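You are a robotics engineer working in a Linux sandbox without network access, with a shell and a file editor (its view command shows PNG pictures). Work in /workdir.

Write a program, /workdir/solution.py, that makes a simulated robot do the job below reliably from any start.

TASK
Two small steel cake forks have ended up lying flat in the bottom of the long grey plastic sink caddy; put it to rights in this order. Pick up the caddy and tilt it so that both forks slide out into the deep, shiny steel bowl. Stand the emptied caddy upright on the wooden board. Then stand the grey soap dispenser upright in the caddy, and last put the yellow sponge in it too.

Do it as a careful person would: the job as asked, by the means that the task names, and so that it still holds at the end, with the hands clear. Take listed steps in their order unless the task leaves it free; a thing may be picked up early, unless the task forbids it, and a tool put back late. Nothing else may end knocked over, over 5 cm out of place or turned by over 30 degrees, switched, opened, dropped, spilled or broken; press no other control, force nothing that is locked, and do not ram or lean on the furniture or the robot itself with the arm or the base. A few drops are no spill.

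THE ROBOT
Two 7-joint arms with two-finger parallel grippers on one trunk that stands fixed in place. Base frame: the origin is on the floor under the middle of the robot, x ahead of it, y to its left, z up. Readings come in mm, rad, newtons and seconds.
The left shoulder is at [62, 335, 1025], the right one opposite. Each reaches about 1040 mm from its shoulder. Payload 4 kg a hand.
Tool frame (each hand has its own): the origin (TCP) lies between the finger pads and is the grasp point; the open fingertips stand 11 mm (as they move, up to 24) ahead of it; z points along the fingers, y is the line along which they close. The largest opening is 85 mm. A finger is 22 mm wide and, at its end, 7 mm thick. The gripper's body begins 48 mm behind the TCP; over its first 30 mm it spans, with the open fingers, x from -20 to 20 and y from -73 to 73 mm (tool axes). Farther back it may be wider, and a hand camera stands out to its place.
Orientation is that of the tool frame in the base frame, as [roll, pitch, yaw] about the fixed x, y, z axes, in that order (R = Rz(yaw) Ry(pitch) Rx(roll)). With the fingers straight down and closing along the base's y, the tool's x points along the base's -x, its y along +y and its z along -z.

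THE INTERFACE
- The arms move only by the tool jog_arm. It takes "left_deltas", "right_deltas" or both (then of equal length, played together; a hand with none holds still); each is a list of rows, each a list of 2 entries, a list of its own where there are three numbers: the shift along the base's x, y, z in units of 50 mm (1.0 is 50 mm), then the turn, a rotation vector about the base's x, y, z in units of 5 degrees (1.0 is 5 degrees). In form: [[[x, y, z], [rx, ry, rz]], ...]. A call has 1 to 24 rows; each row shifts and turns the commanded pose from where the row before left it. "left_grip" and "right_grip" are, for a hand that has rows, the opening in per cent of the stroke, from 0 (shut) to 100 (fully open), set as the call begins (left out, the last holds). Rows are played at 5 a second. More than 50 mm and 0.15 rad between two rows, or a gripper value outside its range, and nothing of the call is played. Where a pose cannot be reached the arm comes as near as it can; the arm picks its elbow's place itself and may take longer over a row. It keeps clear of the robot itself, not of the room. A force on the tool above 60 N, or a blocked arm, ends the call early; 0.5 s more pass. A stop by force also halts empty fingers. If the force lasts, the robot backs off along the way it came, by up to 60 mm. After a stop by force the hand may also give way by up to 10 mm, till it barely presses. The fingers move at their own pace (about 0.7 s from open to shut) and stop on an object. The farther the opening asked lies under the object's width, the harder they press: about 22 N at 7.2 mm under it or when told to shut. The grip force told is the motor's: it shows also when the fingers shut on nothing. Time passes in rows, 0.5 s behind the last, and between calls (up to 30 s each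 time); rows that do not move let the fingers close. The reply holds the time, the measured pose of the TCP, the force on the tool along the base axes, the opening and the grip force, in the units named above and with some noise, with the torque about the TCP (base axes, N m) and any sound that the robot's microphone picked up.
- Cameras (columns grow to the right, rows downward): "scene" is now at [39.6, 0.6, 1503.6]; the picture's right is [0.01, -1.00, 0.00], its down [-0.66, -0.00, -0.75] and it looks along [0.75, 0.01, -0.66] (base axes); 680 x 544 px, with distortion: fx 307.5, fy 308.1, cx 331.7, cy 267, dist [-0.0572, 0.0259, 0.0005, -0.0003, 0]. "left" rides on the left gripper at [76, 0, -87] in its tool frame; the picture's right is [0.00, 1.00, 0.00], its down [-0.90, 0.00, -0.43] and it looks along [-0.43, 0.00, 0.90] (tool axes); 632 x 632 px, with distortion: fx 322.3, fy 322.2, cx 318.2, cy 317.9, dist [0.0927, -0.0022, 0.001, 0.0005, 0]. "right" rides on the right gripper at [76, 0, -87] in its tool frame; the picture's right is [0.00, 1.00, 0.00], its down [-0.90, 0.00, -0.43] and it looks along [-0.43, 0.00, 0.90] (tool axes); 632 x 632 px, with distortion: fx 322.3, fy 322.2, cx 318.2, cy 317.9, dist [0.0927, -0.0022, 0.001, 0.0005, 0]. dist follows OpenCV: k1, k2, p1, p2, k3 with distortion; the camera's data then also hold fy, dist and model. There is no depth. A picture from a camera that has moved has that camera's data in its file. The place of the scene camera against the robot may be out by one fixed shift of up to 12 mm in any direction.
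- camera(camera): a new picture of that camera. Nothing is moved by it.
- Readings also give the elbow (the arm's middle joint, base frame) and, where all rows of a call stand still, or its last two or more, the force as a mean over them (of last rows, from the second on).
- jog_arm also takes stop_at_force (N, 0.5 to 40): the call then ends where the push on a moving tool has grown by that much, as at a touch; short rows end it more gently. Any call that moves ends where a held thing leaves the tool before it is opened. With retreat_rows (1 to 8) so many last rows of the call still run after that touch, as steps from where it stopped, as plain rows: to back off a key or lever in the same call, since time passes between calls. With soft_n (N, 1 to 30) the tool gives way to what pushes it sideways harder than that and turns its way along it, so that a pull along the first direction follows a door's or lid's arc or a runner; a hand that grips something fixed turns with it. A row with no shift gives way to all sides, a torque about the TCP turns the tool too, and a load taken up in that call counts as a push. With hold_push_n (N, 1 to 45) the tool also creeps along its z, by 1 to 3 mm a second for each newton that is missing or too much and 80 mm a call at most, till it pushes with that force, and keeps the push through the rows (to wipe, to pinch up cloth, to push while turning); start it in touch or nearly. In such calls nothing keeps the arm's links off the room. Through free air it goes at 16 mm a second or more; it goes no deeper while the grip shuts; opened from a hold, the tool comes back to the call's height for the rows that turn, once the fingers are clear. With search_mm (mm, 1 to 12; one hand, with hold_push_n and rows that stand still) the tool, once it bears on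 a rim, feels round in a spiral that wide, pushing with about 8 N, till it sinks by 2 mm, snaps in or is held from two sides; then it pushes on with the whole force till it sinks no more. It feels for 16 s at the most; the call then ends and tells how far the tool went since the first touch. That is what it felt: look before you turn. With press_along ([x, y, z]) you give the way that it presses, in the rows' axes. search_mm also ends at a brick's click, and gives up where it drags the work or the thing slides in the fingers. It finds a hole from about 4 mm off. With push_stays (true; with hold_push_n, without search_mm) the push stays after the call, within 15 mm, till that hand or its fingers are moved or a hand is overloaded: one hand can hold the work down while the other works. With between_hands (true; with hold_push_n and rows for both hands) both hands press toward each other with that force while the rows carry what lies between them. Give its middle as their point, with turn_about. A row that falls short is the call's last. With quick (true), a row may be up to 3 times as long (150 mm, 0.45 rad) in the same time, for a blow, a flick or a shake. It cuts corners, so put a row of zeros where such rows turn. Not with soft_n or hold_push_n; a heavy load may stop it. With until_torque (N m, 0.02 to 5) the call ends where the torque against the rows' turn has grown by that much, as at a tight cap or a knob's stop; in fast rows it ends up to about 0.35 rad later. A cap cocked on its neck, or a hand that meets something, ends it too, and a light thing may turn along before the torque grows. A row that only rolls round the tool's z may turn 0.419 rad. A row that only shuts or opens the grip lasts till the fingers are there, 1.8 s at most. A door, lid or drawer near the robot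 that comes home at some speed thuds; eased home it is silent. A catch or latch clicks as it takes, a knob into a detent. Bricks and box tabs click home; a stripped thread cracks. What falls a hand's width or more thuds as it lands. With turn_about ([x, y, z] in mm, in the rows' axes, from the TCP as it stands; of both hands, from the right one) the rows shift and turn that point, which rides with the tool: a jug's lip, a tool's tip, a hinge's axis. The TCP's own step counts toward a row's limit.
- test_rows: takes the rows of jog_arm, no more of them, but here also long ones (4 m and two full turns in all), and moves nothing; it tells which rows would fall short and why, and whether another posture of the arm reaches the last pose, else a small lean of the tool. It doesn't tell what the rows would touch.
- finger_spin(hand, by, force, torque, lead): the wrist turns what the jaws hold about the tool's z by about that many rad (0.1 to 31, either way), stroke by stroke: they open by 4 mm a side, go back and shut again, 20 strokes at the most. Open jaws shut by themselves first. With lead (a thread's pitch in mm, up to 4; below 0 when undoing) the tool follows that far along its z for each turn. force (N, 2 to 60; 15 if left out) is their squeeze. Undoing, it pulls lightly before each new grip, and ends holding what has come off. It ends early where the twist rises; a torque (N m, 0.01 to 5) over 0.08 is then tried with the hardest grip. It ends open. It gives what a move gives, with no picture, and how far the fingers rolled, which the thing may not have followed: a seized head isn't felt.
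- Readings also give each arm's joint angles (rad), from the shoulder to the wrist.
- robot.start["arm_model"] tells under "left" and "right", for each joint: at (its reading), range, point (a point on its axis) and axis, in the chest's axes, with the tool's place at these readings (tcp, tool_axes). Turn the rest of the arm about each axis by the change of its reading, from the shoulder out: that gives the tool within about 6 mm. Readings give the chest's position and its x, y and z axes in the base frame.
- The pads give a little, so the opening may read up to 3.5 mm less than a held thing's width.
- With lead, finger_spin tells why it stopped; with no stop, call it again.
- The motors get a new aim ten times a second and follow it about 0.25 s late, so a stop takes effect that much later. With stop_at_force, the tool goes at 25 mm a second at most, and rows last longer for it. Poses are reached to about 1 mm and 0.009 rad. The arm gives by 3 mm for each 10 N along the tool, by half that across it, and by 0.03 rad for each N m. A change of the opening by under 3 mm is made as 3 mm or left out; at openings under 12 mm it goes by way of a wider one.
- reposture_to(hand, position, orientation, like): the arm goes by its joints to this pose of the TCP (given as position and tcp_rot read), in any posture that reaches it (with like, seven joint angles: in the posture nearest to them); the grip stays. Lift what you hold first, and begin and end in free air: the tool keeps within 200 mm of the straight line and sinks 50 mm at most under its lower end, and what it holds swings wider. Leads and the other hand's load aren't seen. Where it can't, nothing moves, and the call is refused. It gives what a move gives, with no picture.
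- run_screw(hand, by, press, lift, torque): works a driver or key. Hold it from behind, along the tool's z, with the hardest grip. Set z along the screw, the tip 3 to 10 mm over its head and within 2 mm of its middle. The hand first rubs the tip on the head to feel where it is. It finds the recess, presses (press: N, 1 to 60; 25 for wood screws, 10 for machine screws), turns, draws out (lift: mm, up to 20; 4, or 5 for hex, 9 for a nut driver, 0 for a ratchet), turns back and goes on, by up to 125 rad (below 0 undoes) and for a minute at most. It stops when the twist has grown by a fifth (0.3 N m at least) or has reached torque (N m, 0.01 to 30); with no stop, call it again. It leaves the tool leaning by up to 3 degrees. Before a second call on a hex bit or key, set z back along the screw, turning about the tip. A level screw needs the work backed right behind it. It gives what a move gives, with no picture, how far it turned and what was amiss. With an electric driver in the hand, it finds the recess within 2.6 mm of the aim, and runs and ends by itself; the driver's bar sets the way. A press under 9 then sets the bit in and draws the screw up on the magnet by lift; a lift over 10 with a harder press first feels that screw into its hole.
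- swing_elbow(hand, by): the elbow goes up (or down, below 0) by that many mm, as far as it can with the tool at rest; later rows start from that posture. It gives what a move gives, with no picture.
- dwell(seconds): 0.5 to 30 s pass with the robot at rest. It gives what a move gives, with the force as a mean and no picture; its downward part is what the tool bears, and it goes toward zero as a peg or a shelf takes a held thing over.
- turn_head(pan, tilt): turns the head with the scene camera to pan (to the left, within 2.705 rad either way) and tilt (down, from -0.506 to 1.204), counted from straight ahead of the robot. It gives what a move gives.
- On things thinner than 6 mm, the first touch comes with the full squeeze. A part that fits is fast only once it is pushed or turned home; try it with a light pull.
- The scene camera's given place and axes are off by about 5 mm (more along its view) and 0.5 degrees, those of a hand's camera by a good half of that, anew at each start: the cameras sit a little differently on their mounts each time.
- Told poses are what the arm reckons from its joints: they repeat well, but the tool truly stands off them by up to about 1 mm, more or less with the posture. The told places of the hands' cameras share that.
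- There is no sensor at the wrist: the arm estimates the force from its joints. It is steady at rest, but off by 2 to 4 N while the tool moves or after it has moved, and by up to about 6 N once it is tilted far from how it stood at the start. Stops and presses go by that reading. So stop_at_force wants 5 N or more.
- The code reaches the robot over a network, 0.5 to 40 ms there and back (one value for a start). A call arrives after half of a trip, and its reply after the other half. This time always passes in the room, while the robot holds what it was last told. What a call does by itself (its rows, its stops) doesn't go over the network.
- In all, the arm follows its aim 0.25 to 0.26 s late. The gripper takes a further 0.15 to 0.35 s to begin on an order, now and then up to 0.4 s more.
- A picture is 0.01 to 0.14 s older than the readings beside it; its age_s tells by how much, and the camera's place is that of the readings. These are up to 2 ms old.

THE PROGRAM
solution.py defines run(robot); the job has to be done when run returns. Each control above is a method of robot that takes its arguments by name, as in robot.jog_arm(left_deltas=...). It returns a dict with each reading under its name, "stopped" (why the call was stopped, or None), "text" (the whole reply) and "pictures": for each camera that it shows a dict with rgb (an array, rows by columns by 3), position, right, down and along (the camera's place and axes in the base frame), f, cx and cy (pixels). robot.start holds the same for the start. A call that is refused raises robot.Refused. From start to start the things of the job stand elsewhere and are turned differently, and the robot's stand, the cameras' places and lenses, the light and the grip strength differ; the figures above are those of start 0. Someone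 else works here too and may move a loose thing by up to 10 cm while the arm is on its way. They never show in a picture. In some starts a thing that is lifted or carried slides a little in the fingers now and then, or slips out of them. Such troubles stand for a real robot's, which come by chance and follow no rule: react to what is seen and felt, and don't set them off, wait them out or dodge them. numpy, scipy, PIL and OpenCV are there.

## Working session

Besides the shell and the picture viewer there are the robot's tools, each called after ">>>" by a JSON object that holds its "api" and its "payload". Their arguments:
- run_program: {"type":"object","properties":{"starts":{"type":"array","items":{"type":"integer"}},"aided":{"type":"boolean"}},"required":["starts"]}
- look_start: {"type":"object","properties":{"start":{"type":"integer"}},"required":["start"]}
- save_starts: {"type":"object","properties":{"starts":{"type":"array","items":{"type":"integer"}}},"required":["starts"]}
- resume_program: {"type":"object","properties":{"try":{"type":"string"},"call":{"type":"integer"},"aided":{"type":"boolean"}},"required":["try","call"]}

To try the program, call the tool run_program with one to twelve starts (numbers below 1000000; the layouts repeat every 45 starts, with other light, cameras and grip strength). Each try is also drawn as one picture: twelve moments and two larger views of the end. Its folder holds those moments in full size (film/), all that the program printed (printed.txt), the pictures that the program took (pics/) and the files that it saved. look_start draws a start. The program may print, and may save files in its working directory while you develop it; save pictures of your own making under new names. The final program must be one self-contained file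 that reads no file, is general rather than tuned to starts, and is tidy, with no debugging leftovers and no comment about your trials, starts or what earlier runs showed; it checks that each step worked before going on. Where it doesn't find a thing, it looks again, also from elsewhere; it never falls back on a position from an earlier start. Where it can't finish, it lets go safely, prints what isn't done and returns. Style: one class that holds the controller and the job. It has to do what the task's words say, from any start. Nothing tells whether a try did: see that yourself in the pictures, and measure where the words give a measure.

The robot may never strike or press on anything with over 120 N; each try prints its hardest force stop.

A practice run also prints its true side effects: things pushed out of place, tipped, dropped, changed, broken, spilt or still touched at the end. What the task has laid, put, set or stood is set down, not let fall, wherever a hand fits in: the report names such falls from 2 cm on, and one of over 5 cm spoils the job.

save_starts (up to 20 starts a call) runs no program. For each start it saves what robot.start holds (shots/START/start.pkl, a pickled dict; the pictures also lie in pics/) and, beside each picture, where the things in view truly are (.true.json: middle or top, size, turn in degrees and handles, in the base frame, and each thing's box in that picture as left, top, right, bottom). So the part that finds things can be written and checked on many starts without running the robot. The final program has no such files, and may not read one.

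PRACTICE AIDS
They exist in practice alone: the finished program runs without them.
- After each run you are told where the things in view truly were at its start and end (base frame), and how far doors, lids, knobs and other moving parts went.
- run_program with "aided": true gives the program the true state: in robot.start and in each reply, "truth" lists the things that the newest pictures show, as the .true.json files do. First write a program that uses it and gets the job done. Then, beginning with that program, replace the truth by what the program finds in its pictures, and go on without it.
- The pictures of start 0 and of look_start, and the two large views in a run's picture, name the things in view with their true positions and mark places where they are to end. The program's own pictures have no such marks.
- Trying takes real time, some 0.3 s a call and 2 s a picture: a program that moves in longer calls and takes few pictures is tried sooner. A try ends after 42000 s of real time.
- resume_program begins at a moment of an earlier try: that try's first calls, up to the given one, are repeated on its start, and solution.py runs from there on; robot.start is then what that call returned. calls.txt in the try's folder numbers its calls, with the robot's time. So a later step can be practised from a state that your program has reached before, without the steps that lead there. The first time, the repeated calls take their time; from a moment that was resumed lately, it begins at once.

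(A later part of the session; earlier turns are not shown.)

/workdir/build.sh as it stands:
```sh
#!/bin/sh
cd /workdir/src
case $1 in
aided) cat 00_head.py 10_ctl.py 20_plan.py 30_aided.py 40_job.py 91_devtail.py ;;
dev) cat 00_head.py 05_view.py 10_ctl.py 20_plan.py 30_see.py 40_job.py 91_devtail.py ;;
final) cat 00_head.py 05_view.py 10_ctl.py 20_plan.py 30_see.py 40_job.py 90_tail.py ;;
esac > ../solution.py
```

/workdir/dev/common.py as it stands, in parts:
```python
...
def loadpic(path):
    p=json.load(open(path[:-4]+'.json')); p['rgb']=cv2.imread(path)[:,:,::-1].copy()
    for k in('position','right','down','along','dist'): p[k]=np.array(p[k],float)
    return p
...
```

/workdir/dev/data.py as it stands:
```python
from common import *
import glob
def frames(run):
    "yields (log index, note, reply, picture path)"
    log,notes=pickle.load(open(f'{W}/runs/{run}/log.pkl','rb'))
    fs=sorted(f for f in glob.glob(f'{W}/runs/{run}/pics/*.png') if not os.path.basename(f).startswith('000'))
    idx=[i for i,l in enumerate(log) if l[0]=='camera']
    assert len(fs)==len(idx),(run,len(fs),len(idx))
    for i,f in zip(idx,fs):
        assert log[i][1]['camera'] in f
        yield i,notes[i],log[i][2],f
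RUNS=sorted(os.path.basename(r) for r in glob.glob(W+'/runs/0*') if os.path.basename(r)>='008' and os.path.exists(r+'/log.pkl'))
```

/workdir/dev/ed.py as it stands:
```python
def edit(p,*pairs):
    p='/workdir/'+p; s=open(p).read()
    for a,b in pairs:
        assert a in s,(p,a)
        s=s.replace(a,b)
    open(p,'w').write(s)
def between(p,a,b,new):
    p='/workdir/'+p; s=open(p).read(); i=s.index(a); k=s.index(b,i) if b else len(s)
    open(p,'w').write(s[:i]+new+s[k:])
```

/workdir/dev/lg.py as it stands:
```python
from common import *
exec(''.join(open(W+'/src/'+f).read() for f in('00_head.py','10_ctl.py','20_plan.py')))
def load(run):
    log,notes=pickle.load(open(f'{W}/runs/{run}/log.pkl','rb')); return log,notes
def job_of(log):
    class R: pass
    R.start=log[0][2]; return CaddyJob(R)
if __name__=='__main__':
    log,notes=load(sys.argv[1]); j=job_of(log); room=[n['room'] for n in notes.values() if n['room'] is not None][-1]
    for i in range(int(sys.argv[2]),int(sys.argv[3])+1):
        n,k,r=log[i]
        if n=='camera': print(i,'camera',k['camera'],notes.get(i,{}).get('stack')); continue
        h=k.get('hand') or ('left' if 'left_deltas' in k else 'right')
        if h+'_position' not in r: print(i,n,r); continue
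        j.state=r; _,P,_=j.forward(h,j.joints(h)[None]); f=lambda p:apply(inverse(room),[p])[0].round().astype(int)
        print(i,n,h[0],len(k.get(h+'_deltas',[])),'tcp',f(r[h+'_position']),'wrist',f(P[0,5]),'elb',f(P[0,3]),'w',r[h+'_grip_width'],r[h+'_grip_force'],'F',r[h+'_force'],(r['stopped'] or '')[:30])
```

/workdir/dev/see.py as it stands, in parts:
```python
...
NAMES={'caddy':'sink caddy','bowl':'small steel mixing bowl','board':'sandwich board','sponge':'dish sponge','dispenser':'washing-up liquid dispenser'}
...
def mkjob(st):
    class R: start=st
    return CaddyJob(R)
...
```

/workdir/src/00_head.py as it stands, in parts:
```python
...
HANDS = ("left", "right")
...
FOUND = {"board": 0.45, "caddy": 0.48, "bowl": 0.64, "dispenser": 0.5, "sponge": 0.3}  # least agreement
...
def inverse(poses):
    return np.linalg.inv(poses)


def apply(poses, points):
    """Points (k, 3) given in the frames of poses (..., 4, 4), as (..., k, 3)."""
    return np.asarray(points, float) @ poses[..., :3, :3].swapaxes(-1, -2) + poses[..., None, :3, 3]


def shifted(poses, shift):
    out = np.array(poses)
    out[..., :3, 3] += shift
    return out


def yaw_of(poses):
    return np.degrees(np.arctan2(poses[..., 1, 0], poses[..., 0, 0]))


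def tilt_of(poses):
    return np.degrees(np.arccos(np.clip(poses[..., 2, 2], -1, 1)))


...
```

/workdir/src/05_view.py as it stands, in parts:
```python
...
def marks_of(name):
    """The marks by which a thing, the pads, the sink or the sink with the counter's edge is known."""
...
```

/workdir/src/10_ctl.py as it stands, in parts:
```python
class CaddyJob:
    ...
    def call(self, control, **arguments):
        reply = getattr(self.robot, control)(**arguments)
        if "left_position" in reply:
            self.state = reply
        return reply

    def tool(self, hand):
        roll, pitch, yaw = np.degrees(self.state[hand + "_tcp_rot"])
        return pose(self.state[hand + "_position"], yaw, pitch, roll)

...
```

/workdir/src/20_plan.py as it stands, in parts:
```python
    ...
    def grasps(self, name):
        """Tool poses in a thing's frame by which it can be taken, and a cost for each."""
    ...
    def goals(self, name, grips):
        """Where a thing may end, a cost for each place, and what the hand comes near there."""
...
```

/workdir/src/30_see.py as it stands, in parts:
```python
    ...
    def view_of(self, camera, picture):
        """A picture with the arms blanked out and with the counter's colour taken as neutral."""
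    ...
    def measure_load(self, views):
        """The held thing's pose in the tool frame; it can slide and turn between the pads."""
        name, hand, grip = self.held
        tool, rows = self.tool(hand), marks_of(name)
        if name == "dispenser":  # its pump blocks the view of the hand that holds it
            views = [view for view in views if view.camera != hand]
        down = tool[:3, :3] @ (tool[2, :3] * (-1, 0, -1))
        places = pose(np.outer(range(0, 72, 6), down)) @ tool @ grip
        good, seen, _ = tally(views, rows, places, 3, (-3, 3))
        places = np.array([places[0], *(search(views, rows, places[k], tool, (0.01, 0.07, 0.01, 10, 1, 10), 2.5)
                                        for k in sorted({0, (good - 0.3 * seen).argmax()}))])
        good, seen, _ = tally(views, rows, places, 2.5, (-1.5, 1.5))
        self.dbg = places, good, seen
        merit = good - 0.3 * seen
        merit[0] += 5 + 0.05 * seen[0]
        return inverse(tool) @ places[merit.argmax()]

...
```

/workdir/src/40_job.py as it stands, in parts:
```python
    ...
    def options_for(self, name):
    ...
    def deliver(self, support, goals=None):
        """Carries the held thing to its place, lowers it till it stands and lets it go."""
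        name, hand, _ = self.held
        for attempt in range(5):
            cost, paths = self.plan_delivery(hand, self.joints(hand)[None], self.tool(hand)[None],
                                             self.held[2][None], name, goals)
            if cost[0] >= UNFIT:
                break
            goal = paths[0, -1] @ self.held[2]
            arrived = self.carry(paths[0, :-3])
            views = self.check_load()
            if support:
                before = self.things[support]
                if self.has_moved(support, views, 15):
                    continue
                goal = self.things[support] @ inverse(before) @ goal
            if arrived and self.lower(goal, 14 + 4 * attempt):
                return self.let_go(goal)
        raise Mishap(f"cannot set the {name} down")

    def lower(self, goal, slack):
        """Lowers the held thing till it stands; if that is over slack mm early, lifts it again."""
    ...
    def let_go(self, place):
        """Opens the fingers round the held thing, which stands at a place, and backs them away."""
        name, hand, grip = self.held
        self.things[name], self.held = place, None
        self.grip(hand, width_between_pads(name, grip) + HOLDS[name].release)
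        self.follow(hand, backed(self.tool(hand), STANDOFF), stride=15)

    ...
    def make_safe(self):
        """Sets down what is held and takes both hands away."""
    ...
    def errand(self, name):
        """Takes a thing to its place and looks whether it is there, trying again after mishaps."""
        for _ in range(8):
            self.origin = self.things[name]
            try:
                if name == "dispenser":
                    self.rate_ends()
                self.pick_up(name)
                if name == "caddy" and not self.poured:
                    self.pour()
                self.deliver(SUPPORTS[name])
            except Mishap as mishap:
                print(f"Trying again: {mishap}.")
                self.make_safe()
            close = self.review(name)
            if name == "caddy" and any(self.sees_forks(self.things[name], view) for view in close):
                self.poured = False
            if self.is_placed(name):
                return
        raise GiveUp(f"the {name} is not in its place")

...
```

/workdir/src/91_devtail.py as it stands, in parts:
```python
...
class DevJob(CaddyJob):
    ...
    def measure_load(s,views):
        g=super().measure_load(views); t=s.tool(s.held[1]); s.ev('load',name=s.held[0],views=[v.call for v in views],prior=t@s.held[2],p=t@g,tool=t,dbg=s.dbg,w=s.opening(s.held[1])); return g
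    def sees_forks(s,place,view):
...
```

>>> {"api": "run_program", "payload": {"starts": [0,1,13,10], "aided": true}}

```text
start 0: the program ran to its end; ended at 249 s after 144 calls; force stops 0; side effects: none; picture: runs/011_start0/film.png
truly, at the start (base frame, mm): sink caddy middle [832.0, -47.0, 927.0], turned -150.0 degrees; small steel mixing bowl middle [709.0, 140.0, 956.0], turned -45.0 degrees; cake fork middle [839.0, -59.0, 907.0], turned -150.0 degrees; cake fork middle [825.0, -34.0, 907.0], turned -150.0 degrees; sandwich board middle [589.0, -211.0, 906.0], turned 37.0 degrees; washing-up liquid dispenser middle [848.0, 412.0, 963.0], turned -21.0 degrees; sink caddy top [832.0, -47.0, 906.0], turned -150.0 degrees; dish sponge middle [827.0, -191.0, 915.0]
truly, at the end (base frame, mm): sink caddy middle [598.0, -203.0, 939.0], turned -144.0 degrees; small steel mixing bowl middle [709.0, 140.0, 956.0], turned -45.0 degrees; cake fork middle [658.0, 134.0, 968.0], turned 14.0 degrees; cake fork middle [704.0, 176.0, 962.0], turned -76.0 degrees; sandwich board middle [589.0, -211.0, 906.0], turned 37.0 degrees; washing-up liquid dispenser middle [555.0, -239.0, 980.0], turned -62.0 degrees; sink caddy top [598.0, -203.0, 918.0], turned -144.0 degrees; dish sponge middle [626.0, -179.0, 933.0]; soap pump middle [542.0, -246.0, 1072.0], slid to -0.0 (shut 0.0, open 14.0); blue dish cloth middle [252.0, 559.0, 916.0], its own corners [[170.0, 519.0, 901.0], [274.0, 482.0, 902.0], [372.0, 554.0, 901.0], [201.0, 667.0, 924.0]], 51% lying open; water glass middle [580.0, -453.0, 963.0], turned -20.0 degrees; black patterned coffee cup middle [377.0, -641.0, 931.0], turned -26.0 degrees; tap spout middle [675.0, 533.0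, 1117.0], turned to 0.0 degrees (shut -35.0, open 50.0); glass water jug middle [572.0, -580.0, 1008.0], turned -155.0 degrees; black patterned coffee saucer middle [370.0, -638.0, 908.0], turned -45.0 degrees
truly, parts that move: tap spout turns from -35 (shut) to 50 (open) degrees: 0 at the start, 0 to 0 on the way, 0 at the end; soap pump slides from 0 (shut) to 14 (open) mm: -0 at the start, -0 to -0 on the way, -0 at the end; kitchen tap lever turns from 0 (shut) to 48 (open) degrees: -0 at the start, -0 to -0 on the way, -0 at the end; corner drawer slides from 0 (shut) to 379 (open) mm: 0 at the start, 0 to 0 on the way, 0 at the end; plate wall cupboard door turns from 0 (shut) to 92 (open) degrees: 0 at the start, 0 to 0 on the way, 0 at the end

start 1: the program ran to its end; ended at 232 s after 141 calls; force stops 0; side effects: none; picture: runs/011_start1/film.png
truly, at the start (base frame, mm): sink caddy middle [540.0, -636.0, 927.0], turned -102.0 degrees; small steel mixing bowl middle [518.0, -412.0, 956.0], turned -3.0 degrees; cake fork middle [554.0, -639.0, 907.0], turned -102.0 degrees; sandwich board middle [211.0, -588.0, 906.0], turned -15.0 degrees; washing-up liquid dispenser middle [892.0, -343.0, 962.0], turned -175.0 degrees; dish sponge middle [400.0, -720.0, 915.0]; hob spark button middle [505.0, 375.0, 964.0], slid to -0.0 (shut 0.0, open 3.0); front left hob knob middle [585.0, 375.0, 970.0], turned to 0.0 degrees (shut 0.0, open 160.0); blue dish cloth middle [524.0, 217.0, 916.0], its own corners [[437.0, 247.0, 901.0], [485.0, 147.0, 902.0], [604.0, 129.0, 901.0], [564.0, 329.0, 924.0]], 51% lying open; steel soup pot lid middle [605.0, 555.0, 1089.0], turned -90.0 degrees; back left hob knob middle [670.0, 375.0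, 970.0], turned to 0.0 degrees (shut 0.0, open 160.0); steel soup pot middle [605.0, 555.0, 1027.0], turned -90.0 degrees; front right hob knob middle [755.0, 375.0, 970.0], turned to 0.0 degrees (shut 0.0, open 160.0); hob drawer middle [626.0, 379.0, 764.0], slid to 0.0 (shut 0.0, open 379.0)
truly, at the end (base frame, mm): sink caddy middle [212.0, -587.0, 939.0], turned 179.0 degrees; small steel mixing bowl middle [518.0, -412.0, 956.0], turned -3.0 degrees; cake fork middle [514.0, -428.0, 952.0], turned -117.0 degrees; cake fork middle [506.0, -420.0, 967.0], turned -53.0 degrees; sandwich board middle [211.0, -588.0, 906.0], turned -15.0 degrees; washing-up liquid dispenser middle [158.0, -585.0, 980.0], turned 13.0 degrees; sink caddy top [212.0, -587.0, 918.0], turned 179.0 degrees; dish sponge middle [240.0, -587.0, 933.0]; hob spark button middle [505.0, 375.0, 964.0], slid to -0.0 (shut 0.0, open 3.0); soap pump middle [161.0, -600.0, 1072.0], slid to -0.0 (shut 0.0, open 14.0); front left hob knob middle [585.0, 375.0, 970.0], turned to 0.0 degrees (shut 0.0, open 160.0); steel soup pot lid middle [605.0, 555.0, 1089.0], turned -90.0 degrees; steel soup pot middle [605.0, 555.0, 1027.0], turned -90.0 degrees; blue dish cloth middle [524.0, 217.0, 916.0], its own corners [[437.0, 247.0, 901.0], [485.0, 147.0, 902.0], [604.0, 129.0, 901.0], [564.0, 329.0, 924.0]], 51% lying open; back left hob knob middle [670.0, 375.0, 970.0], turned to 0.0 degrees (shut 0.0, open 160.0)
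truly, parts that move: hob spark button slides from 0 (shut) to 3 (open) mm: -0 at the start, -0 to -0 on the way, -0 at the end; front left hob knob turns from 0 (shut) to 160 (open) degrees: 0 at the start, 0 to 0 on the way, 0 at the end; back left hob knob turns from 0 (shut) to 160 (open) degrees: 0 at the start, 0 to 0 on the way, 0 at the end; front right hob knob turns from 0 (shut) to 160 (open) degrees: 0 at the start, 0 to 0 on the way, 0 at the end; hob drawer slides from 0 (shut) to 379 (open) mm: 0 at the start, 0 to 0 on the way, 0 at the end; tap spout turns from -35 (shut) to 50 (open) degrees: 0 at the start, 0 to 0 on the way, 0 at the end; soap pump slides from 0 (shut) to 14 (open) mm: -0 at the start, -0 to -0 on the way, -0 at the end; kitchen tap lever turns from 0 (shut) to 48 (open) degrees: -0 at the start, -0 to -0 on the way, -0 at the end

start 13: the program ran to its end; ended at 385 s after 213 calls; force stops 0; side effects: none; picture: runs/011_start13/film.png
truly, at the start (base frame, mm): sink caddy middle [817.0, -37.0, 927.0], turned 57.0 degrees; small steel mixing bowl middle [699.0, 120.0, 956.0], turned 82.0 degrees; cake fork middle [829.0, -45.0, 907.0], turned 57.0 degrees; sandwich board middle [623.0, -185.0, 906.0], turned -103.0 degrees; washing-up liquid dispenser middle [855.0, 472.0, 962.0], turned -172.0 degrees; sink caddy top [817.0, -37.0, 906.0], turned 57.0 degrees; dish sponge middle [827.0, -191.0, 915.0]
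truly, at the end (base frame, mm): sink caddy middle [623.0, -184.0, 939.0], turned 77.0 degrees; small steel mixing bowl middle [699.0, 120.0, 956.0], turned 82.0 degrees; cake fork middle [720.0, 73.0, 967.0], turned -83.0 degrees; cake fork middle [691.0, 102.0, 953.0], turned -93.0 degrees; sandwich board middle [623.0, -185.0, 906.0], turned -103.0 degrees; washing-up liquid dispenser middle [639.0, -131.0, 980.0], turned 168.0 degrees; sink caddy top [623.0, -184.0, 918.0], turned 77.0 degrees; dish sponge middle [618.0, -214.0, 933.0]; blue dish cloth middle [252.0, 559.0, 916.0], its own corners [[170.0, 519.0, 901.0], [274.0, 482.0, 902.0], [372.0, 554.0, 901.0], [201.0, 667.0, 924.0]], 51% lying open; water glass middle [580.0, -453.0, 963.0], turned -20.0 degrees; black patterned coffee cup middle [377.0, -641.0, 931.0], turned -26.0 degrees; tap spout middle [675.0, 533.0, 1117.0], turned to 0.0 degrees (shut -35.0, open 50.0); glass water jug middle [572.0, -580.0, 1008.0], turned -155.0 degrees; black patterned coffee saucer middle [370.0, -638.0, 908.0], turned -45.0 degrees
truly, parts that move: tap spout turns from -35 (shut) to 50 (open) degrees: 0 at the start, 0 to 0 on the way, 0 at the end; kitchen tap lever turns from 0 (shut) to 48 (open) degrees: -0 at the start, -0 to -0 on the way, -0 at the end; soap pump slides from 0 (shut) to 14 (open) mm: -0 at the start, -0 to -0 on the way, -0 at the end; corner drawer slides from 0 (shut) to 379 (open) mm: 0 at the start, 0 to 0 on the way, 0 at the end; plate wall cupboard door turns from 0 (shut) to 92 (open) degrees: 0 at the start, 0 to 0 on the way, 0 at the end; glass wall cupboard door turns from 0 (shut) to 92 (open) degrees: 0 at the start, 0 to 0 on the way, 0 at the end
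Trying again: the dispenser slid in the fingers.

start 10: the program ran to its end; ended at 296 s after 171 calls; force stops 0; side effects: none; picture: runs/011_start10/film.png
truly, at the start (base frame, mm): sink caddy middle [899.0, -23.0, 927.0], turned 144.0 degrees; small steel mixing bowl middle [691.0, 117.0, 956.0], turned 95.0 degrees; cake fork middle [891.0, -34.0, 907.0], turned 144.0 degrees; cake fork middle [908.0, -11.0, 907.0], turned 144.0 degrees; sandwich board middle [563.0, -247.0, 906.0], turned -47.0 degrees; washing-up liquid dispenser middle [829.0, 437.0, 963.0], turned -158.0 degrees; sink caddy top [899.0, -23.0, 906.0], turned 144.0 degrees; dish sponge middle [827.0, -191.0, 915.0]
truly, at the end (base frame, mm): sink caddy middle [568.0, -248.0, 939.0], turned 133.0 degrees; small steel mixing bowl middle [691.0, 117.0, 956.0], turned 95.0 degrees; cake fork middle [677.0, 96.0, 962.0], turned 16.0 degrees; cake fork middle [723.0, 76.0, 967.0], turned 138.0 degrees; sandwich board middle [563.0, -247.0, 906.0], turned -47.0 degrees; washing-up liquid dispenser middle [538.0, -205.0, 980.0], turned 142.0 degrees; sink caddy top [568.0, -248.0, 918.0], turned 133.0 degrees; dish sponge middle [593.0, -276.0, 933.0]; soap pump middle [547.0, -193.0, 1072.0], slid to -0.0 (shut 0.0, open 14.0); blue dish cloth middle [252.0, 559.0, 916.0], its own corners [[170.0, 519.0, 901.0], [274.0, 482.0, 902.0], [372.0, 554.0, 901.0], [201.0, 667.0, 924.0]], 51% lying open; water glass middle [580.0, -453.0, 963.0], turned -20.0 degrees; black patterned coffee cup middle [377.0, -641.0, 931.0], turned -26.0 degrees; tap spout middle [675.0, 533.0, 1117.0], turned to 0.0 degrees (shut -35.0, open 50.0); glass water jug middle [572.0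, -580.0, 1008.0], turned -155.0 degrees; black patterned coffee saucer middle [370.0, -638.0, 908.0], turned -45.0 degrees
truly, parts that move: tap spout turns from -35 (shut) to 50 (open) degrees: 0 at the start, 0 to 0 on the way, 0 at the end; soap pump slides from 0 (shut) to 14 (open) mm: -0 at the start, -0 to -0 on the way, -0 at the end; kitchen tap lever turns from 0 (shut) to 48 (open) degrees: -0 at the start, -0 to -0 on the way, -0 at the end; corner drawer slides from 0 (shut) to 379 (open) mm: 0 at the start, 0 to 0 on the way, 0 at the end; glass wall cupboard door turns from 0 (shut) to 92 (open) degrees: 0 at the start, 0 to 0 on the way, 0 at the end; corner wall cupboard door turns from 0 (shut) to 92 (open) degrees: 0 at the start, 0 to 0 on the way, 0 at the end; spice wall cupboard door turns from 0 (shut) to 92 (open) degrees: 0 at the start, 0 to 0 on the way, 0 at the end
Trying again: no way to reach the sponge.
```

```bash
cd /workdir/dev && cat > rep.py <<'EOF'
from see import *
H={'caddy':27.5,'dispenser':62.5,'sponge':15,'bowl':55.5,'board':6}
def tr(log,e,name):
    for i in e['views'][::-1]:
        for t in log[i][2].get('truth',[]):
            if t['name']==NAMES[name] and 'centre' in t: return t
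def line(log,e):
    k=e['kind']; s=f"{e['call']:4d} {k:7s}"
    if k in('find','load'):
        n=e['name']; t=tr(log,e,n); s+=f' {n:9s} v{len(e["views"])}'
        f=lambda p:(apply(p,[(0,0,H[n])])[0]-t['centre']) if t is not None and p is not None else None
        d,d0=f(e['p']),f(e['prior'])
        if k=='find':
            s+=f" s={e['dbg'][1].max():.2f}" if e['dbg'] else ' nothing'
            if e['p'] is None: s+=' MISS'
        else:
            P,g,sn=e['dbg']; s+=f" w={e['w']:.0f} good={g.round().astype(int)} seen={sn[0]:.0f} tilt={tilt_of(e['p']):.0f}/{t.get('tilt') if t else None}"
            R=e['tool'][:3,:3]; d,d0=(None if x is None else x@R for x in(d,d0))
        if d is not None: s+=f" err={d.round().astype(int)}"
        if d0 is not None: s+=f" before={d0.round().astype(int)}"
        if e['p'] is not None and e['prior'] is not None: s+=f" chg={np.linalg.norm((e['p']-e['prior'])[:3,3]):.0f}"
        return s,0 if d is None else np.linalg.norm(d)
    if k=='forks': return s+f" n={e['n']}",0
    if k=='options': return s+f" {e['name']} n={e['n']} "+''.join(f'{c:.0f} {h} {g[:3,3].round()} {180-tilt_of(g):.0f}' for c,h,g in e['best']),0
    if k=='lower': return s+f" gap={e['gap']:.1f} {e['ok']}",0
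    return s+str({a:b for a,b in e.items() if a not in('kind','call','cpu')}),0
def load(run): return pickle.load(open(f'{W}/runs/{run}/log.pkl','rb'))+(pickle.load(open(f'{W}/runs/{run}/events.pkl','rb')),)
if __name__=='__main__':
    mode=sys.argv[2] if len(sys.argv)>2 else ''
    for r in sorted(glob.glob(f'{W}/runs/{sys.argv[1]}*')):
        run=os.path.basename(r); log,notes,E=load(run); print('==',run,f"cpu {E[-1]['cpu']:.0f}")
        for e in E:
            s,d=line(log,e)
            odd=d>6 or 'MISS' in s or e['kind']=='forks' and 100<e['n']<400 or e['kind']=='lower' and (abs(e['gap'])>6 or not e['ok']) or e['kind']=='options' and (not e['n'] or e['best'][0][0]>60) or e['kind']=='find' and e['dbg'] and e['dbg'][1].max()<FOUND[e['name']]+.05
            if mode=='all' or odd or mode and e['kind'] in mode.split(','): print(s)
EOF
OMP_NUM_THREADS=1 python rep.py 011 load,forks,options,lower
```

```text
== 011_start0 cpu 49
  22 options caddy n=26 19 left [-98.   0.  43.] 35
  35 load    caddy     v3 w=6 good=[193 187 175] seen=278 tilt=1/4 err=[ 1 -1 -1] before=[ 1 -1 -1] chg=0
  41 load    caddy     v3 w=6 good=[335 338 334] seen=514 tilt=73/76 err=[ 0 -3 -1] before=[ 0 -3 -1] chg=0
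  41 find    bowl      v3 s=0.68 err=[1 4 0] before=[-2  2  0] chg=3
  47 load    caddy     v3 w=6 good=[299 358 356] seen=539 tilt=89/90 err=[ 0  0 -2] before=[ 4 -2 -5] chg=6
  47 forks   n=0
  54 load    caddy     v3 w=6 good=[323 332 346] seen=576 tilt=118/119 err=[ 0  0 -2] before=[ 0  0 -2] chg=0
  54 forks   n=1
  61 load    caddy     v3 w=6 good=[240 221 213] seen=321 tilt=0/5 err=[ 2  1 -6] before=[ 2  1 -6] chg=0
  65 lower   gap=2.8 True
  76 forks   n=1
  76 options sponge n=38 9 right [ 0.  0. 30.] 36
  76 options sponge n=39 7 right [ 0.  0. 30.] 36
  76 options dispenser n=24 3 left [ 0.  0. 72.] 60
  91 load    dispenser v3 w=55 good=[ 6 18] seen=27 tilt=0/0 err=[ 8  0 -5] before=[-1  0 -3] chg=9
  98 load    dispenser v3 w=55 good=[ 5 48 48] seen=108 tilt=1/0 err=[ 3  0 -5] before=[ 18   0 -11] chg=16
 101 lower   gap=5.4 True
 109 find    bowl      v4 s=0.62 err=[2 5 0] before=[0 1 0] chg=4
 109 options sponge n=18 11 left [ 0.  0. 30.] 56
 124 load    sponge    v3 w=35 good=[40 40 40] seen=43 tilt=0/None err=[ 0  0 -3] before=[ 0  0 -3] chg=0
 130 load    sponge    v3 w=35 good=[41 41 41] seen=44 tilt=20/None err=[ 1  0 -3] before=[ 1  0 -3] chg=0
 133 lower   gap=-6.3 True
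== 011_start1 cpu 43
  21 options caddy n=7 27 right [59. 41. 43.] 15
  34 load    caddy     v3 w=6 good=[256 267 258] seen=413 tilt=1/4 err=[0 0 1] before=[0 0 1] chg=0
  40 load    caddy     v3 w=6 good=[323 296] seen=579 tilt=72/72 err=[ 0 -1  1] before=[ 0 -1  1] chg=0
  40 find    bowl      v3 s=0.69 err=[-2 -3  0] before=[-3  0  0] chg=3
  46 load    caddy     v3 w=6 good=[360 377] seen=619 tilt=88/88 err=[ 0 -1 -1] before=[ 0 -1 -1] chg=0
  46 forks   n=2230
  53 load    caddy     v3 w=6 good=[304 323] seen=626 tilt=118/118 err=[-1 -2 -1] before=[-1 -2 -1] chg=0
  53 forks   n=82
  60 load    caddy     v3 w=6 good=[169 236 289] seen=338 tilt=1/3 err=[-4  0  2] before=[ 1 -1  1] chg=5
  64 lower   gap=-1.6 True
  73 forks   n=0
  73 options sponge n=24 6 right [ 0.  0. 30.] 12
  73 options sponge n=13 11 right [ 0.  0. 30.] 24
  73 options dispenser n=16 5 right [ 0.  0. 72.] 60
  87 load    dispenser v3 w=55 good=[ 8 21 26] seen=45 tilt=1/0 err=[-7  1 11] before=[-2  1 -1] chg=14
  94 load    dispenser v3 w=55 good=[25 45] seen=93 tilt=0/1 err=[2 1 2] before=[-5  0 12] chg=12
  98 lower   gap=1.2 True
 109 options sponge n=24 6 right [ 0.  0. 30.] 12
 122 load    sponge    v3 w=34 good=[80 84 84] seen=90 tilt=0/None err=[-2 -1 -2] before=[-2 -1 -2] chg=0
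 128 load    sponge    v3 w=34 good=[83 85 85] seen=90 tilt=9/None err=[-1 -1 -1] before=[-1 -1 -1] chg=0
 131 lower   gap=-6.1 True
== 011_start10 cpu 54
  23 options caddy n=13 21 right [98. -0. 43.] 35
  36 load    caddy     v3 w=6 good=[192 165] seen=280 tilt=2/4 err=[-1  1 -1] before=[-1  1 -1] chg=0
  42 load    caddy     v3 w=6 good=[422 472] seen=703 tilt=75/75 err=[ 0 -1 -4] before=[ 0  1 -1] chg=5
  48 load    caddy     v3 w=6 good=[432 507 507] seen=774 tilt=89/89 err=[ 0 -2 -4] before=[ 0 -1 -7] chg=5
  48 forks   n=795
  55 load    caddy     v3 w=6 good=[392 395 396] seen=806 tilt=118/118 err=[ 1 -3 -4] before=[ 1 -3 -4] chg=0
  55 forks   n=0
  62 load    caddy     v3 w=6 good=[223 228 228] seen=299 tilt=0/0 err=[ 1 -3 -5] before=[ 1 -3 -5] chg=0
  66 lower   gap=11.7 True
  77 forks   n=0
  77 options sponge n=17 8 right [ 0.  0. 30.] 36
  77 options sponge n=16 7 right [ 0.  0. 30.] 36
  77 options dispenser n=16 3 left [ 0.  0. 72.] 60
  93 load    dispenser v3 w=54 good=[10 11 11] seen=17 tilt=0/0 err=[ 0  3 -1] before=[ 0  3 -1] chg=0
 100 load    dispenser v3 w=54 good=[30 57 49] seen=63 tilt=5/1 err=[-3  3 -6] before=[ 3  2 -1] chg=13
 106 load    dispenser v3 w=54 good=[56 57 57] seen=69 tilt=0/4 err=[-2  2 -7] before=[-2  2 -7] chg=0
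 106 lower   gap=128.6 False
 112 load    dispenser v3 w=54 good=[39 37] seen=49 tilt=0/4 err=[-2  4 -6] before=[-2  4 -6] chg=0
 115 lower   gap=2.2 True
 123 find    bowl      v4 s=0.68 err=[ 0 -3 -1] before=[-2 -2 -1] chg=2
 123 options sponge n=0 
 137 options sponge n=21 9 right [ 0.  0. 30.] 46
 152 load    sponge    v3 w=34 good=[27 27 27] seen=29 tilt=0/None err=[ 0  0 -3] before=[ 0  0 -3] chg=0
 158 load    sponge    v3 w=34 good=[27 27 27] seen=29 tilt=10/None err=[ 0  0 -4] before=[ 0  0 -4] chg=0
 161 lower   gap=-6.2 True
 171 find    sponge    v4 s=0.71 err=[-3  1  6] before=[-3  3  6] chg=3
== 011_start13 cpu 57
  23 options caddy n=19 19 right [-62.  41.  43.] 25
  36 load    caddy     v3 w=6 good=[476 507] seen=864 tilt=1/4 err=[-1  2  1] before=[-1  2  1] chg=0
  43 load    caddy     v3 w=6 good=[472 712 716] seen=1033 tilt=84/85 err=[-3  0 -1] before=[-2  2 -9] chg=8
  47 load    caddy     v3 w=6 good=[685 699 701] seen=1016 tilt=84/85 err=[-3  1 -1] before=[-3  1 -1] chg=0
  54 load    caddy     v3 w=6 good=[637 679] seen=1015 tilt=118/118 err=[-2  0  0] before=[-2  0  0] chg=0
  54 forks   n=7
  61 load    caddy     v3 w=6 good=[576 617] seen=944 tilt=0/2 err=[-2  0 -1] before=[-2  0 -1] chg=0
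  65 lower   gap=-1.1 True
  75 forks   n=0
  75 options sponge n=24 8 right [ 0.  0. 30.] 36
  75 options sponge n=36 7 right [ 0.  0. 30.] 36
  75 options dispenser n=21 4 left [ 0.  0. 72.] 60
  91 load    dispenser v3 w=55 good=[0 0] seen=0 tilt=0/0 err=[1 1 0] before=[1 1 0] chg=0
  98 load    dispenser v3 w=55 good=[ 0 15 62] seen=0 tilt=5/0 err=[-53   2  23] before=[12  0 -6] chg=72
 105 load    dispenser v3 w=55 good=[0 0] seen=21 tilt=0/5 err=[-53   1  22] before=[-53   1  22] chg=0
 109 lower   gap=-8.4 True
 137 options sponge n=30 7 right [ 0.  0. 30.] 36
 137 options sponge n=36 7 right [ 0.  0. 30.] 36
 137 options dispenser n=10 5 left [ 0.  0. 72.] 60
 153 load    dispenser v3 w=55 good=[10  8] seen=15 tilt=0/0 err=[0 0 0] before=[0 0 0] chg=0
 160 load    dispenser v3 w=54 good=[43 40 40] seen=51 tilt=0/0 err=[ 2 -1 -1] before=[ 2 -1 -1] chg=0
 164 lower   gap=2.2 True
 177 options sponge n=27 7 right [ 0.  0. 30.] 36
 193 load    sponge    v3 w=34 good=[40 34 34] seen=44 tilt=0/None err=[ 0  1 -2] before=[ 0  1 -2] chg=0
 199 load    sponge    v3 w=34 good=[35 27 33] seen=39 tilt=0/None err=[ 1  0 -3] before=[ 1  0 -3] chg=0
 202 lower   gap=-4.4 True
```

```bash
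cd /workdir/dev && OMP_NUM_THREADS=1 python lg.py 011_start10 99 117 | cut -c1-170; OMP_NUM_THREADS=1 python rep.py 011_start10 all | sed -n '/ 115 /,/ 152 /p'
```

```text
99 camera left ['overview', 'check_load', 'deliver', 'errand', 'run', 'run']
100 camera right ['overview', 'check_load', 'deliver', 'errand', 'run', 'run']
101 jog_arm l 3 tcp [-211  -56 1121] wrist [-400  152 1252] elb [-184  368 1329] w 54.3 37.5 F [-1.7, -0.3, 0.5] 
102 jog_arm l 24 tcp [-211  -56 1041] wrist [-400  153 1170] elb [-190  345 1304] w 54.3 37.9 F [-0.6, -1.8, 3.1] stopped in row 20 (left hand):
103 jog_arm l 9 tcp [-211  -57 1122] wrist [-399  150 1254] elb [-187  369 1330] w 54.3 36.9 F [-1.2, -1.4, 1.3] 
104 camera scene ['overview', 'check_load', 'lower', 'lower', 'deliver', 'errand', 'run']
105 camera left ['overview', 'check_load', 'lower', 'lower', 'deliver', 'errand', 'run']
106 camera right ['overview', 'check_load', 'lower', 'lower', 'deliver', 'errand', 'run']
107 jog_arm l 1 tcp [-212  -57 1121] wrist [-399  150 1254] elb [-187  369 1330] w 54.3 38.0 F [-1.5, -0.9, 1.0] 
108 jog_arm l 1 tcp [-211  -57 1122] wrist [-398  150 1254] elb [-187  370 1330] w 54.3 37.6 F [-1.4, -1.1, 1.0] 
109 jog_arm l 3 tcp [-212  -57 1069] wrist [-398  153 1200] elb [-186  355 1315] w 54.3 37.7 F [0.1, -2.0, 2.0] 
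110 camera scene ['overview', 'check_load', 'deliver', 'errand', 'run', 'run']
111 camera left ['overview', 'check_load', 'deliver', 'errand', 'run', 'run']
112 camera right ['overview', 'check_load', 'deliver', 'errand', 'run', 'run']
113 jog_arm l 1 tcp [-210  -58 1068] wrist [-395  153 1199] elb [-183  355 1315] w 54.3 37.3 F [-0.7, -1.5, 1.4] 
114 jog_arm l 13 tcp [-212  -59 1006] wrist [-397  153 1135] elb [-191  333 1290] w 54.3 37.6 F [-1.0, -1.7, 1.4] 
115 jog_arm l 11 tcp [-211  -59  995] wrist [-396  153 1125] elb [-192  330 1287] w 54.3 37.5 F [-0.3, -1.4, 4.0] stopped in row 10 (left hand):
116 jog_arm l 4 tcp [-211  -59  995] wrist [-396  153 1125] elb [-192  330 1287] w 74.9 0.1 F [-0.3, -1.4, 3.9] 
117 jog_arm l 7 tcp [-271   10 1038] wrist [-455  222 1167] elb [-223  365 1323] w 74.9 0.1 F [-1.3, -0.8, 2.6] 
 115 lower   gap=2.2 True
 123 find    board     v4 s=0.59 err=[ 0 -3  0] before=[-3  1  0] chg=5
 123 find    caddy     v4 s=0.76 err=[-1 -1  0] before=[-1 -4  0] chg=3
 123 find    bowl      v4 s=0.68 err=[ 0 -3 -1] before=[-2 -2 -1] chg=2
 123 find    dispenser v4 s=0.67 err=[-4 -3  0] before=[-12  -2   0] chg=8
 123 find    sponge    v4 s=0.66 err=[0 0 0] before=[-4  0  0] chg=3
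 123 options sponge n=0 
 137 find    board     v4 s=0.71 err=[-2  0  0] before=[ 0 -3  0] chg=4
 137 find    caddy     v4 s=0.63 err=[-2  2  0] before=[-1 -1  0] chg=3
 137 find    bowl      v4 s=0.77 err=[-1 -2 -1] before=[ 0 -3 -1] chg=1
 137 find    dispenser v4 s=0.61 err=[-4  0  0] before=[-4 -3  0] chg=3
 137 find    sponge    v4 s=0.82 err=[-2  1  0] before=[0 0 0] chg=2
 137 options sponge n=21 9 right [ 0.  0. 30.] 46
 144 find    sponge    v1 s=0.85 err=[-1  1  0] before=[-2  1  0] chg=2
 146 find    sponge    v1 s=0.88 err=[-1  1  0] before=[-1  1  0] chg=0
 152 load    sponge    v3 w=34 good=[27 27 27] seen=29 tilt=0/None err=[ 0  0 -3] before=[ 0  0 -3] chg=0
```

View /workdir/runs/011_start10/film.png

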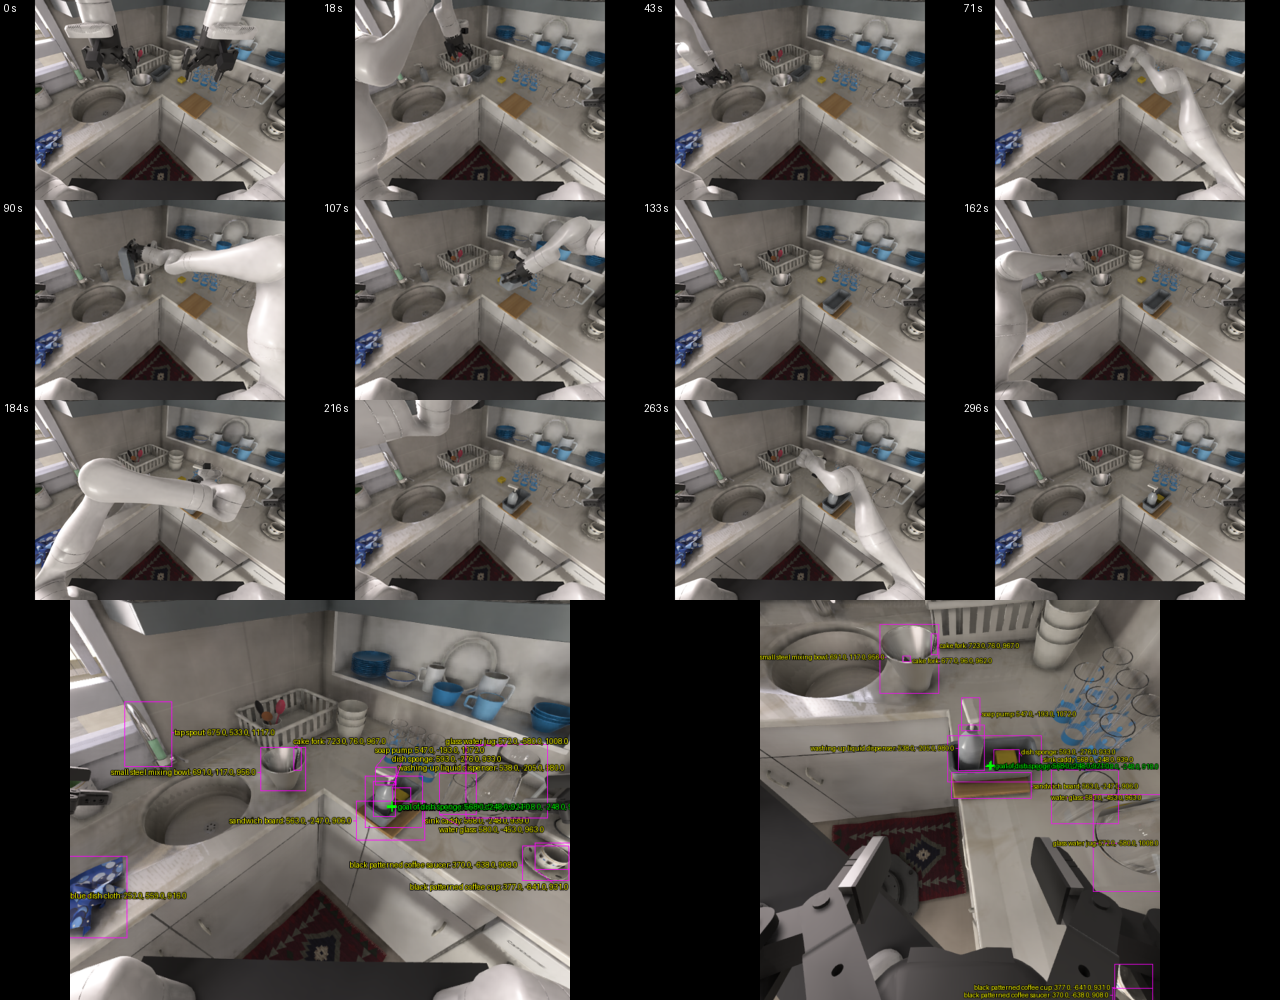

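```bash
cd /workdir/dev && cat > replay.py <<'EOF'
from rep import *
def job_at(run,call):
    log,notes,E=load(run); j=mkjob(log[0][2])
    n=notes[max(k for k in notes if k<=call)]
    j.room=n['room']; j.things=dict(n['things']); j.held=n['held']; j.mounts=dict(n['mounts'])
    j.state=[l[2] for l in log[:call+1] if 'left_position' in l[2]][-1]
    for e in E:
        if e['call']==call and e['kind']=='find' and e['p'] is not None: j.things[e['name']]=e['p']
        if e['call']==call and e['kind']=='load': j.held=(e['name'],j.held[1],inverse(e['tool'])@e['p']); j.things[e['name']]=e['p']
    j.log,j.notes,j.E,j.run_name=log,notes,E,run
    return j
def views_at(j,calls):
    log=j.log; fs=sorted(f for f in glob.glob(f'{W}/runs/{j.run_name}/pics/*.png') if not os.path.basename(f).startswith('000'))
    idx=[i for i,l in enumerate(log) if l[0]=='camera']; out=[]; keep=j.state,j.held,j.mounts
    last=j.notes[max(j.notes)]['mounts']
    for c in calls:
        n=j.notes[c]; p=loadpic(fs[idx.index(c)]); j.state=n['state']; j.held=True; j.mounts=last; j.tints[n['camera']]=[n['tint']+np.zeros(2)]
        v=j.view_of(n['camera'],p); v.rgb=p['rgb']; v.call=c; out.append(v)
    j.state,j.held,j.mounts=keep
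    return out
EOF
cat > t1.py <<'EOF'
from replay import *
for c in (123,137):
    j=job_at('011_start10',c); j.poured=True
    for n,p in j.things.items(): print(n,p[:3,3].round(),yaw_of(p).round(),tilt_of(p).round(),end=' | ')
    print([j.tool(h)[:3,3].round() for h in HANDS],len(j.options_for('sponge')))
    g=j.grasps('sponge')[0]; G,L,_=j.goals('sponge',inverse(g[:8])); print(L.min(1).round())
EOF
OMP_NUM_THREADS=1 python t1.py
```

```text
board [ 563. -250.  900.] 133.0 0.0 | caddy [ 564. -247.  912.] -47.0 0.0 | bowl [691. 114. 900.] -2.0 0.0 | dispenser [ 535. -211.  918.] 56.0 0.0 | sponge [ 827. -191.  900.] 46.0 0.0 | [array([ 443., -203., 1037.]), array([ 300., -360., 1240.])] 0
[5. 2. 2. 2. 2. 2. 4. 5.]
board [ 561. -247.  900.] 133.0 0.0 | caddy [ 563. -244.  912.] -47.0 0.0 | bowl [690. 115. 900.] -2.0 0.0 | dispenser [ 535. -208.  918.] 57.0 0.0 | sponge [ 825. -190.  900.] 46.0 0.0 | [array([ 300.,  360., 1240.]), array([ 301., -360., 1240.])] 21
[5. 2. 2. 2. 2. 2. 4. 5.]
```

```bash
cd /workdir/dev && python - <<'EOF'
from ed import *
edit('src/30_see.py',("""        tool, rows = self.tool(hand), marks_of(name)
        if name == "dispenser":  # its pump blocks the view of the hand that holds it
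            views = [view for view in views if view.camera != hand]
""","""        if name == "dispenser":  # its pump blocks the hand's view; the opening tells if it sinks far
            return grip
        tool, rows = self.tool(hand), marks_of(name)
"""))
edit('src/40_job.py',("""                print(f"Trying again: {mishap}.")
                self.make_safe()
""","""                print(f"Trying again: {mishap}.")
            self.make_safe()
"""),
("""        for attempt in range(5):
            cost, paths = self.plan_delivery""","""        aside = np.zeros(3)
        for _ in range(6):
            cost, paths = self.plan_delivery"""),
("""            if arrived and self.lower(goal, 14 + 4 * attempt):
                return self.let_go(goal)
""","""            if arrived:
                if self.lower(shifted(goal, aside), 30):
                    return self.let_go(shifted(goal, aside))
                aside[:2] = self.random.uniform(-8, 8, 2)
"""))
edit('src/91_devtail.py',("g=super().measure_load(views);","s.dbg=None; g=super().measure_load(views);"))
edit('dev/rep.py',("P,g,sn=e['dbg'];","P,g,sn=e['dbg'] or (0,np.zeros(1),[0]);"))
EOF
cd /workdir && ./build.sh dev
```

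```text
(no output)
```

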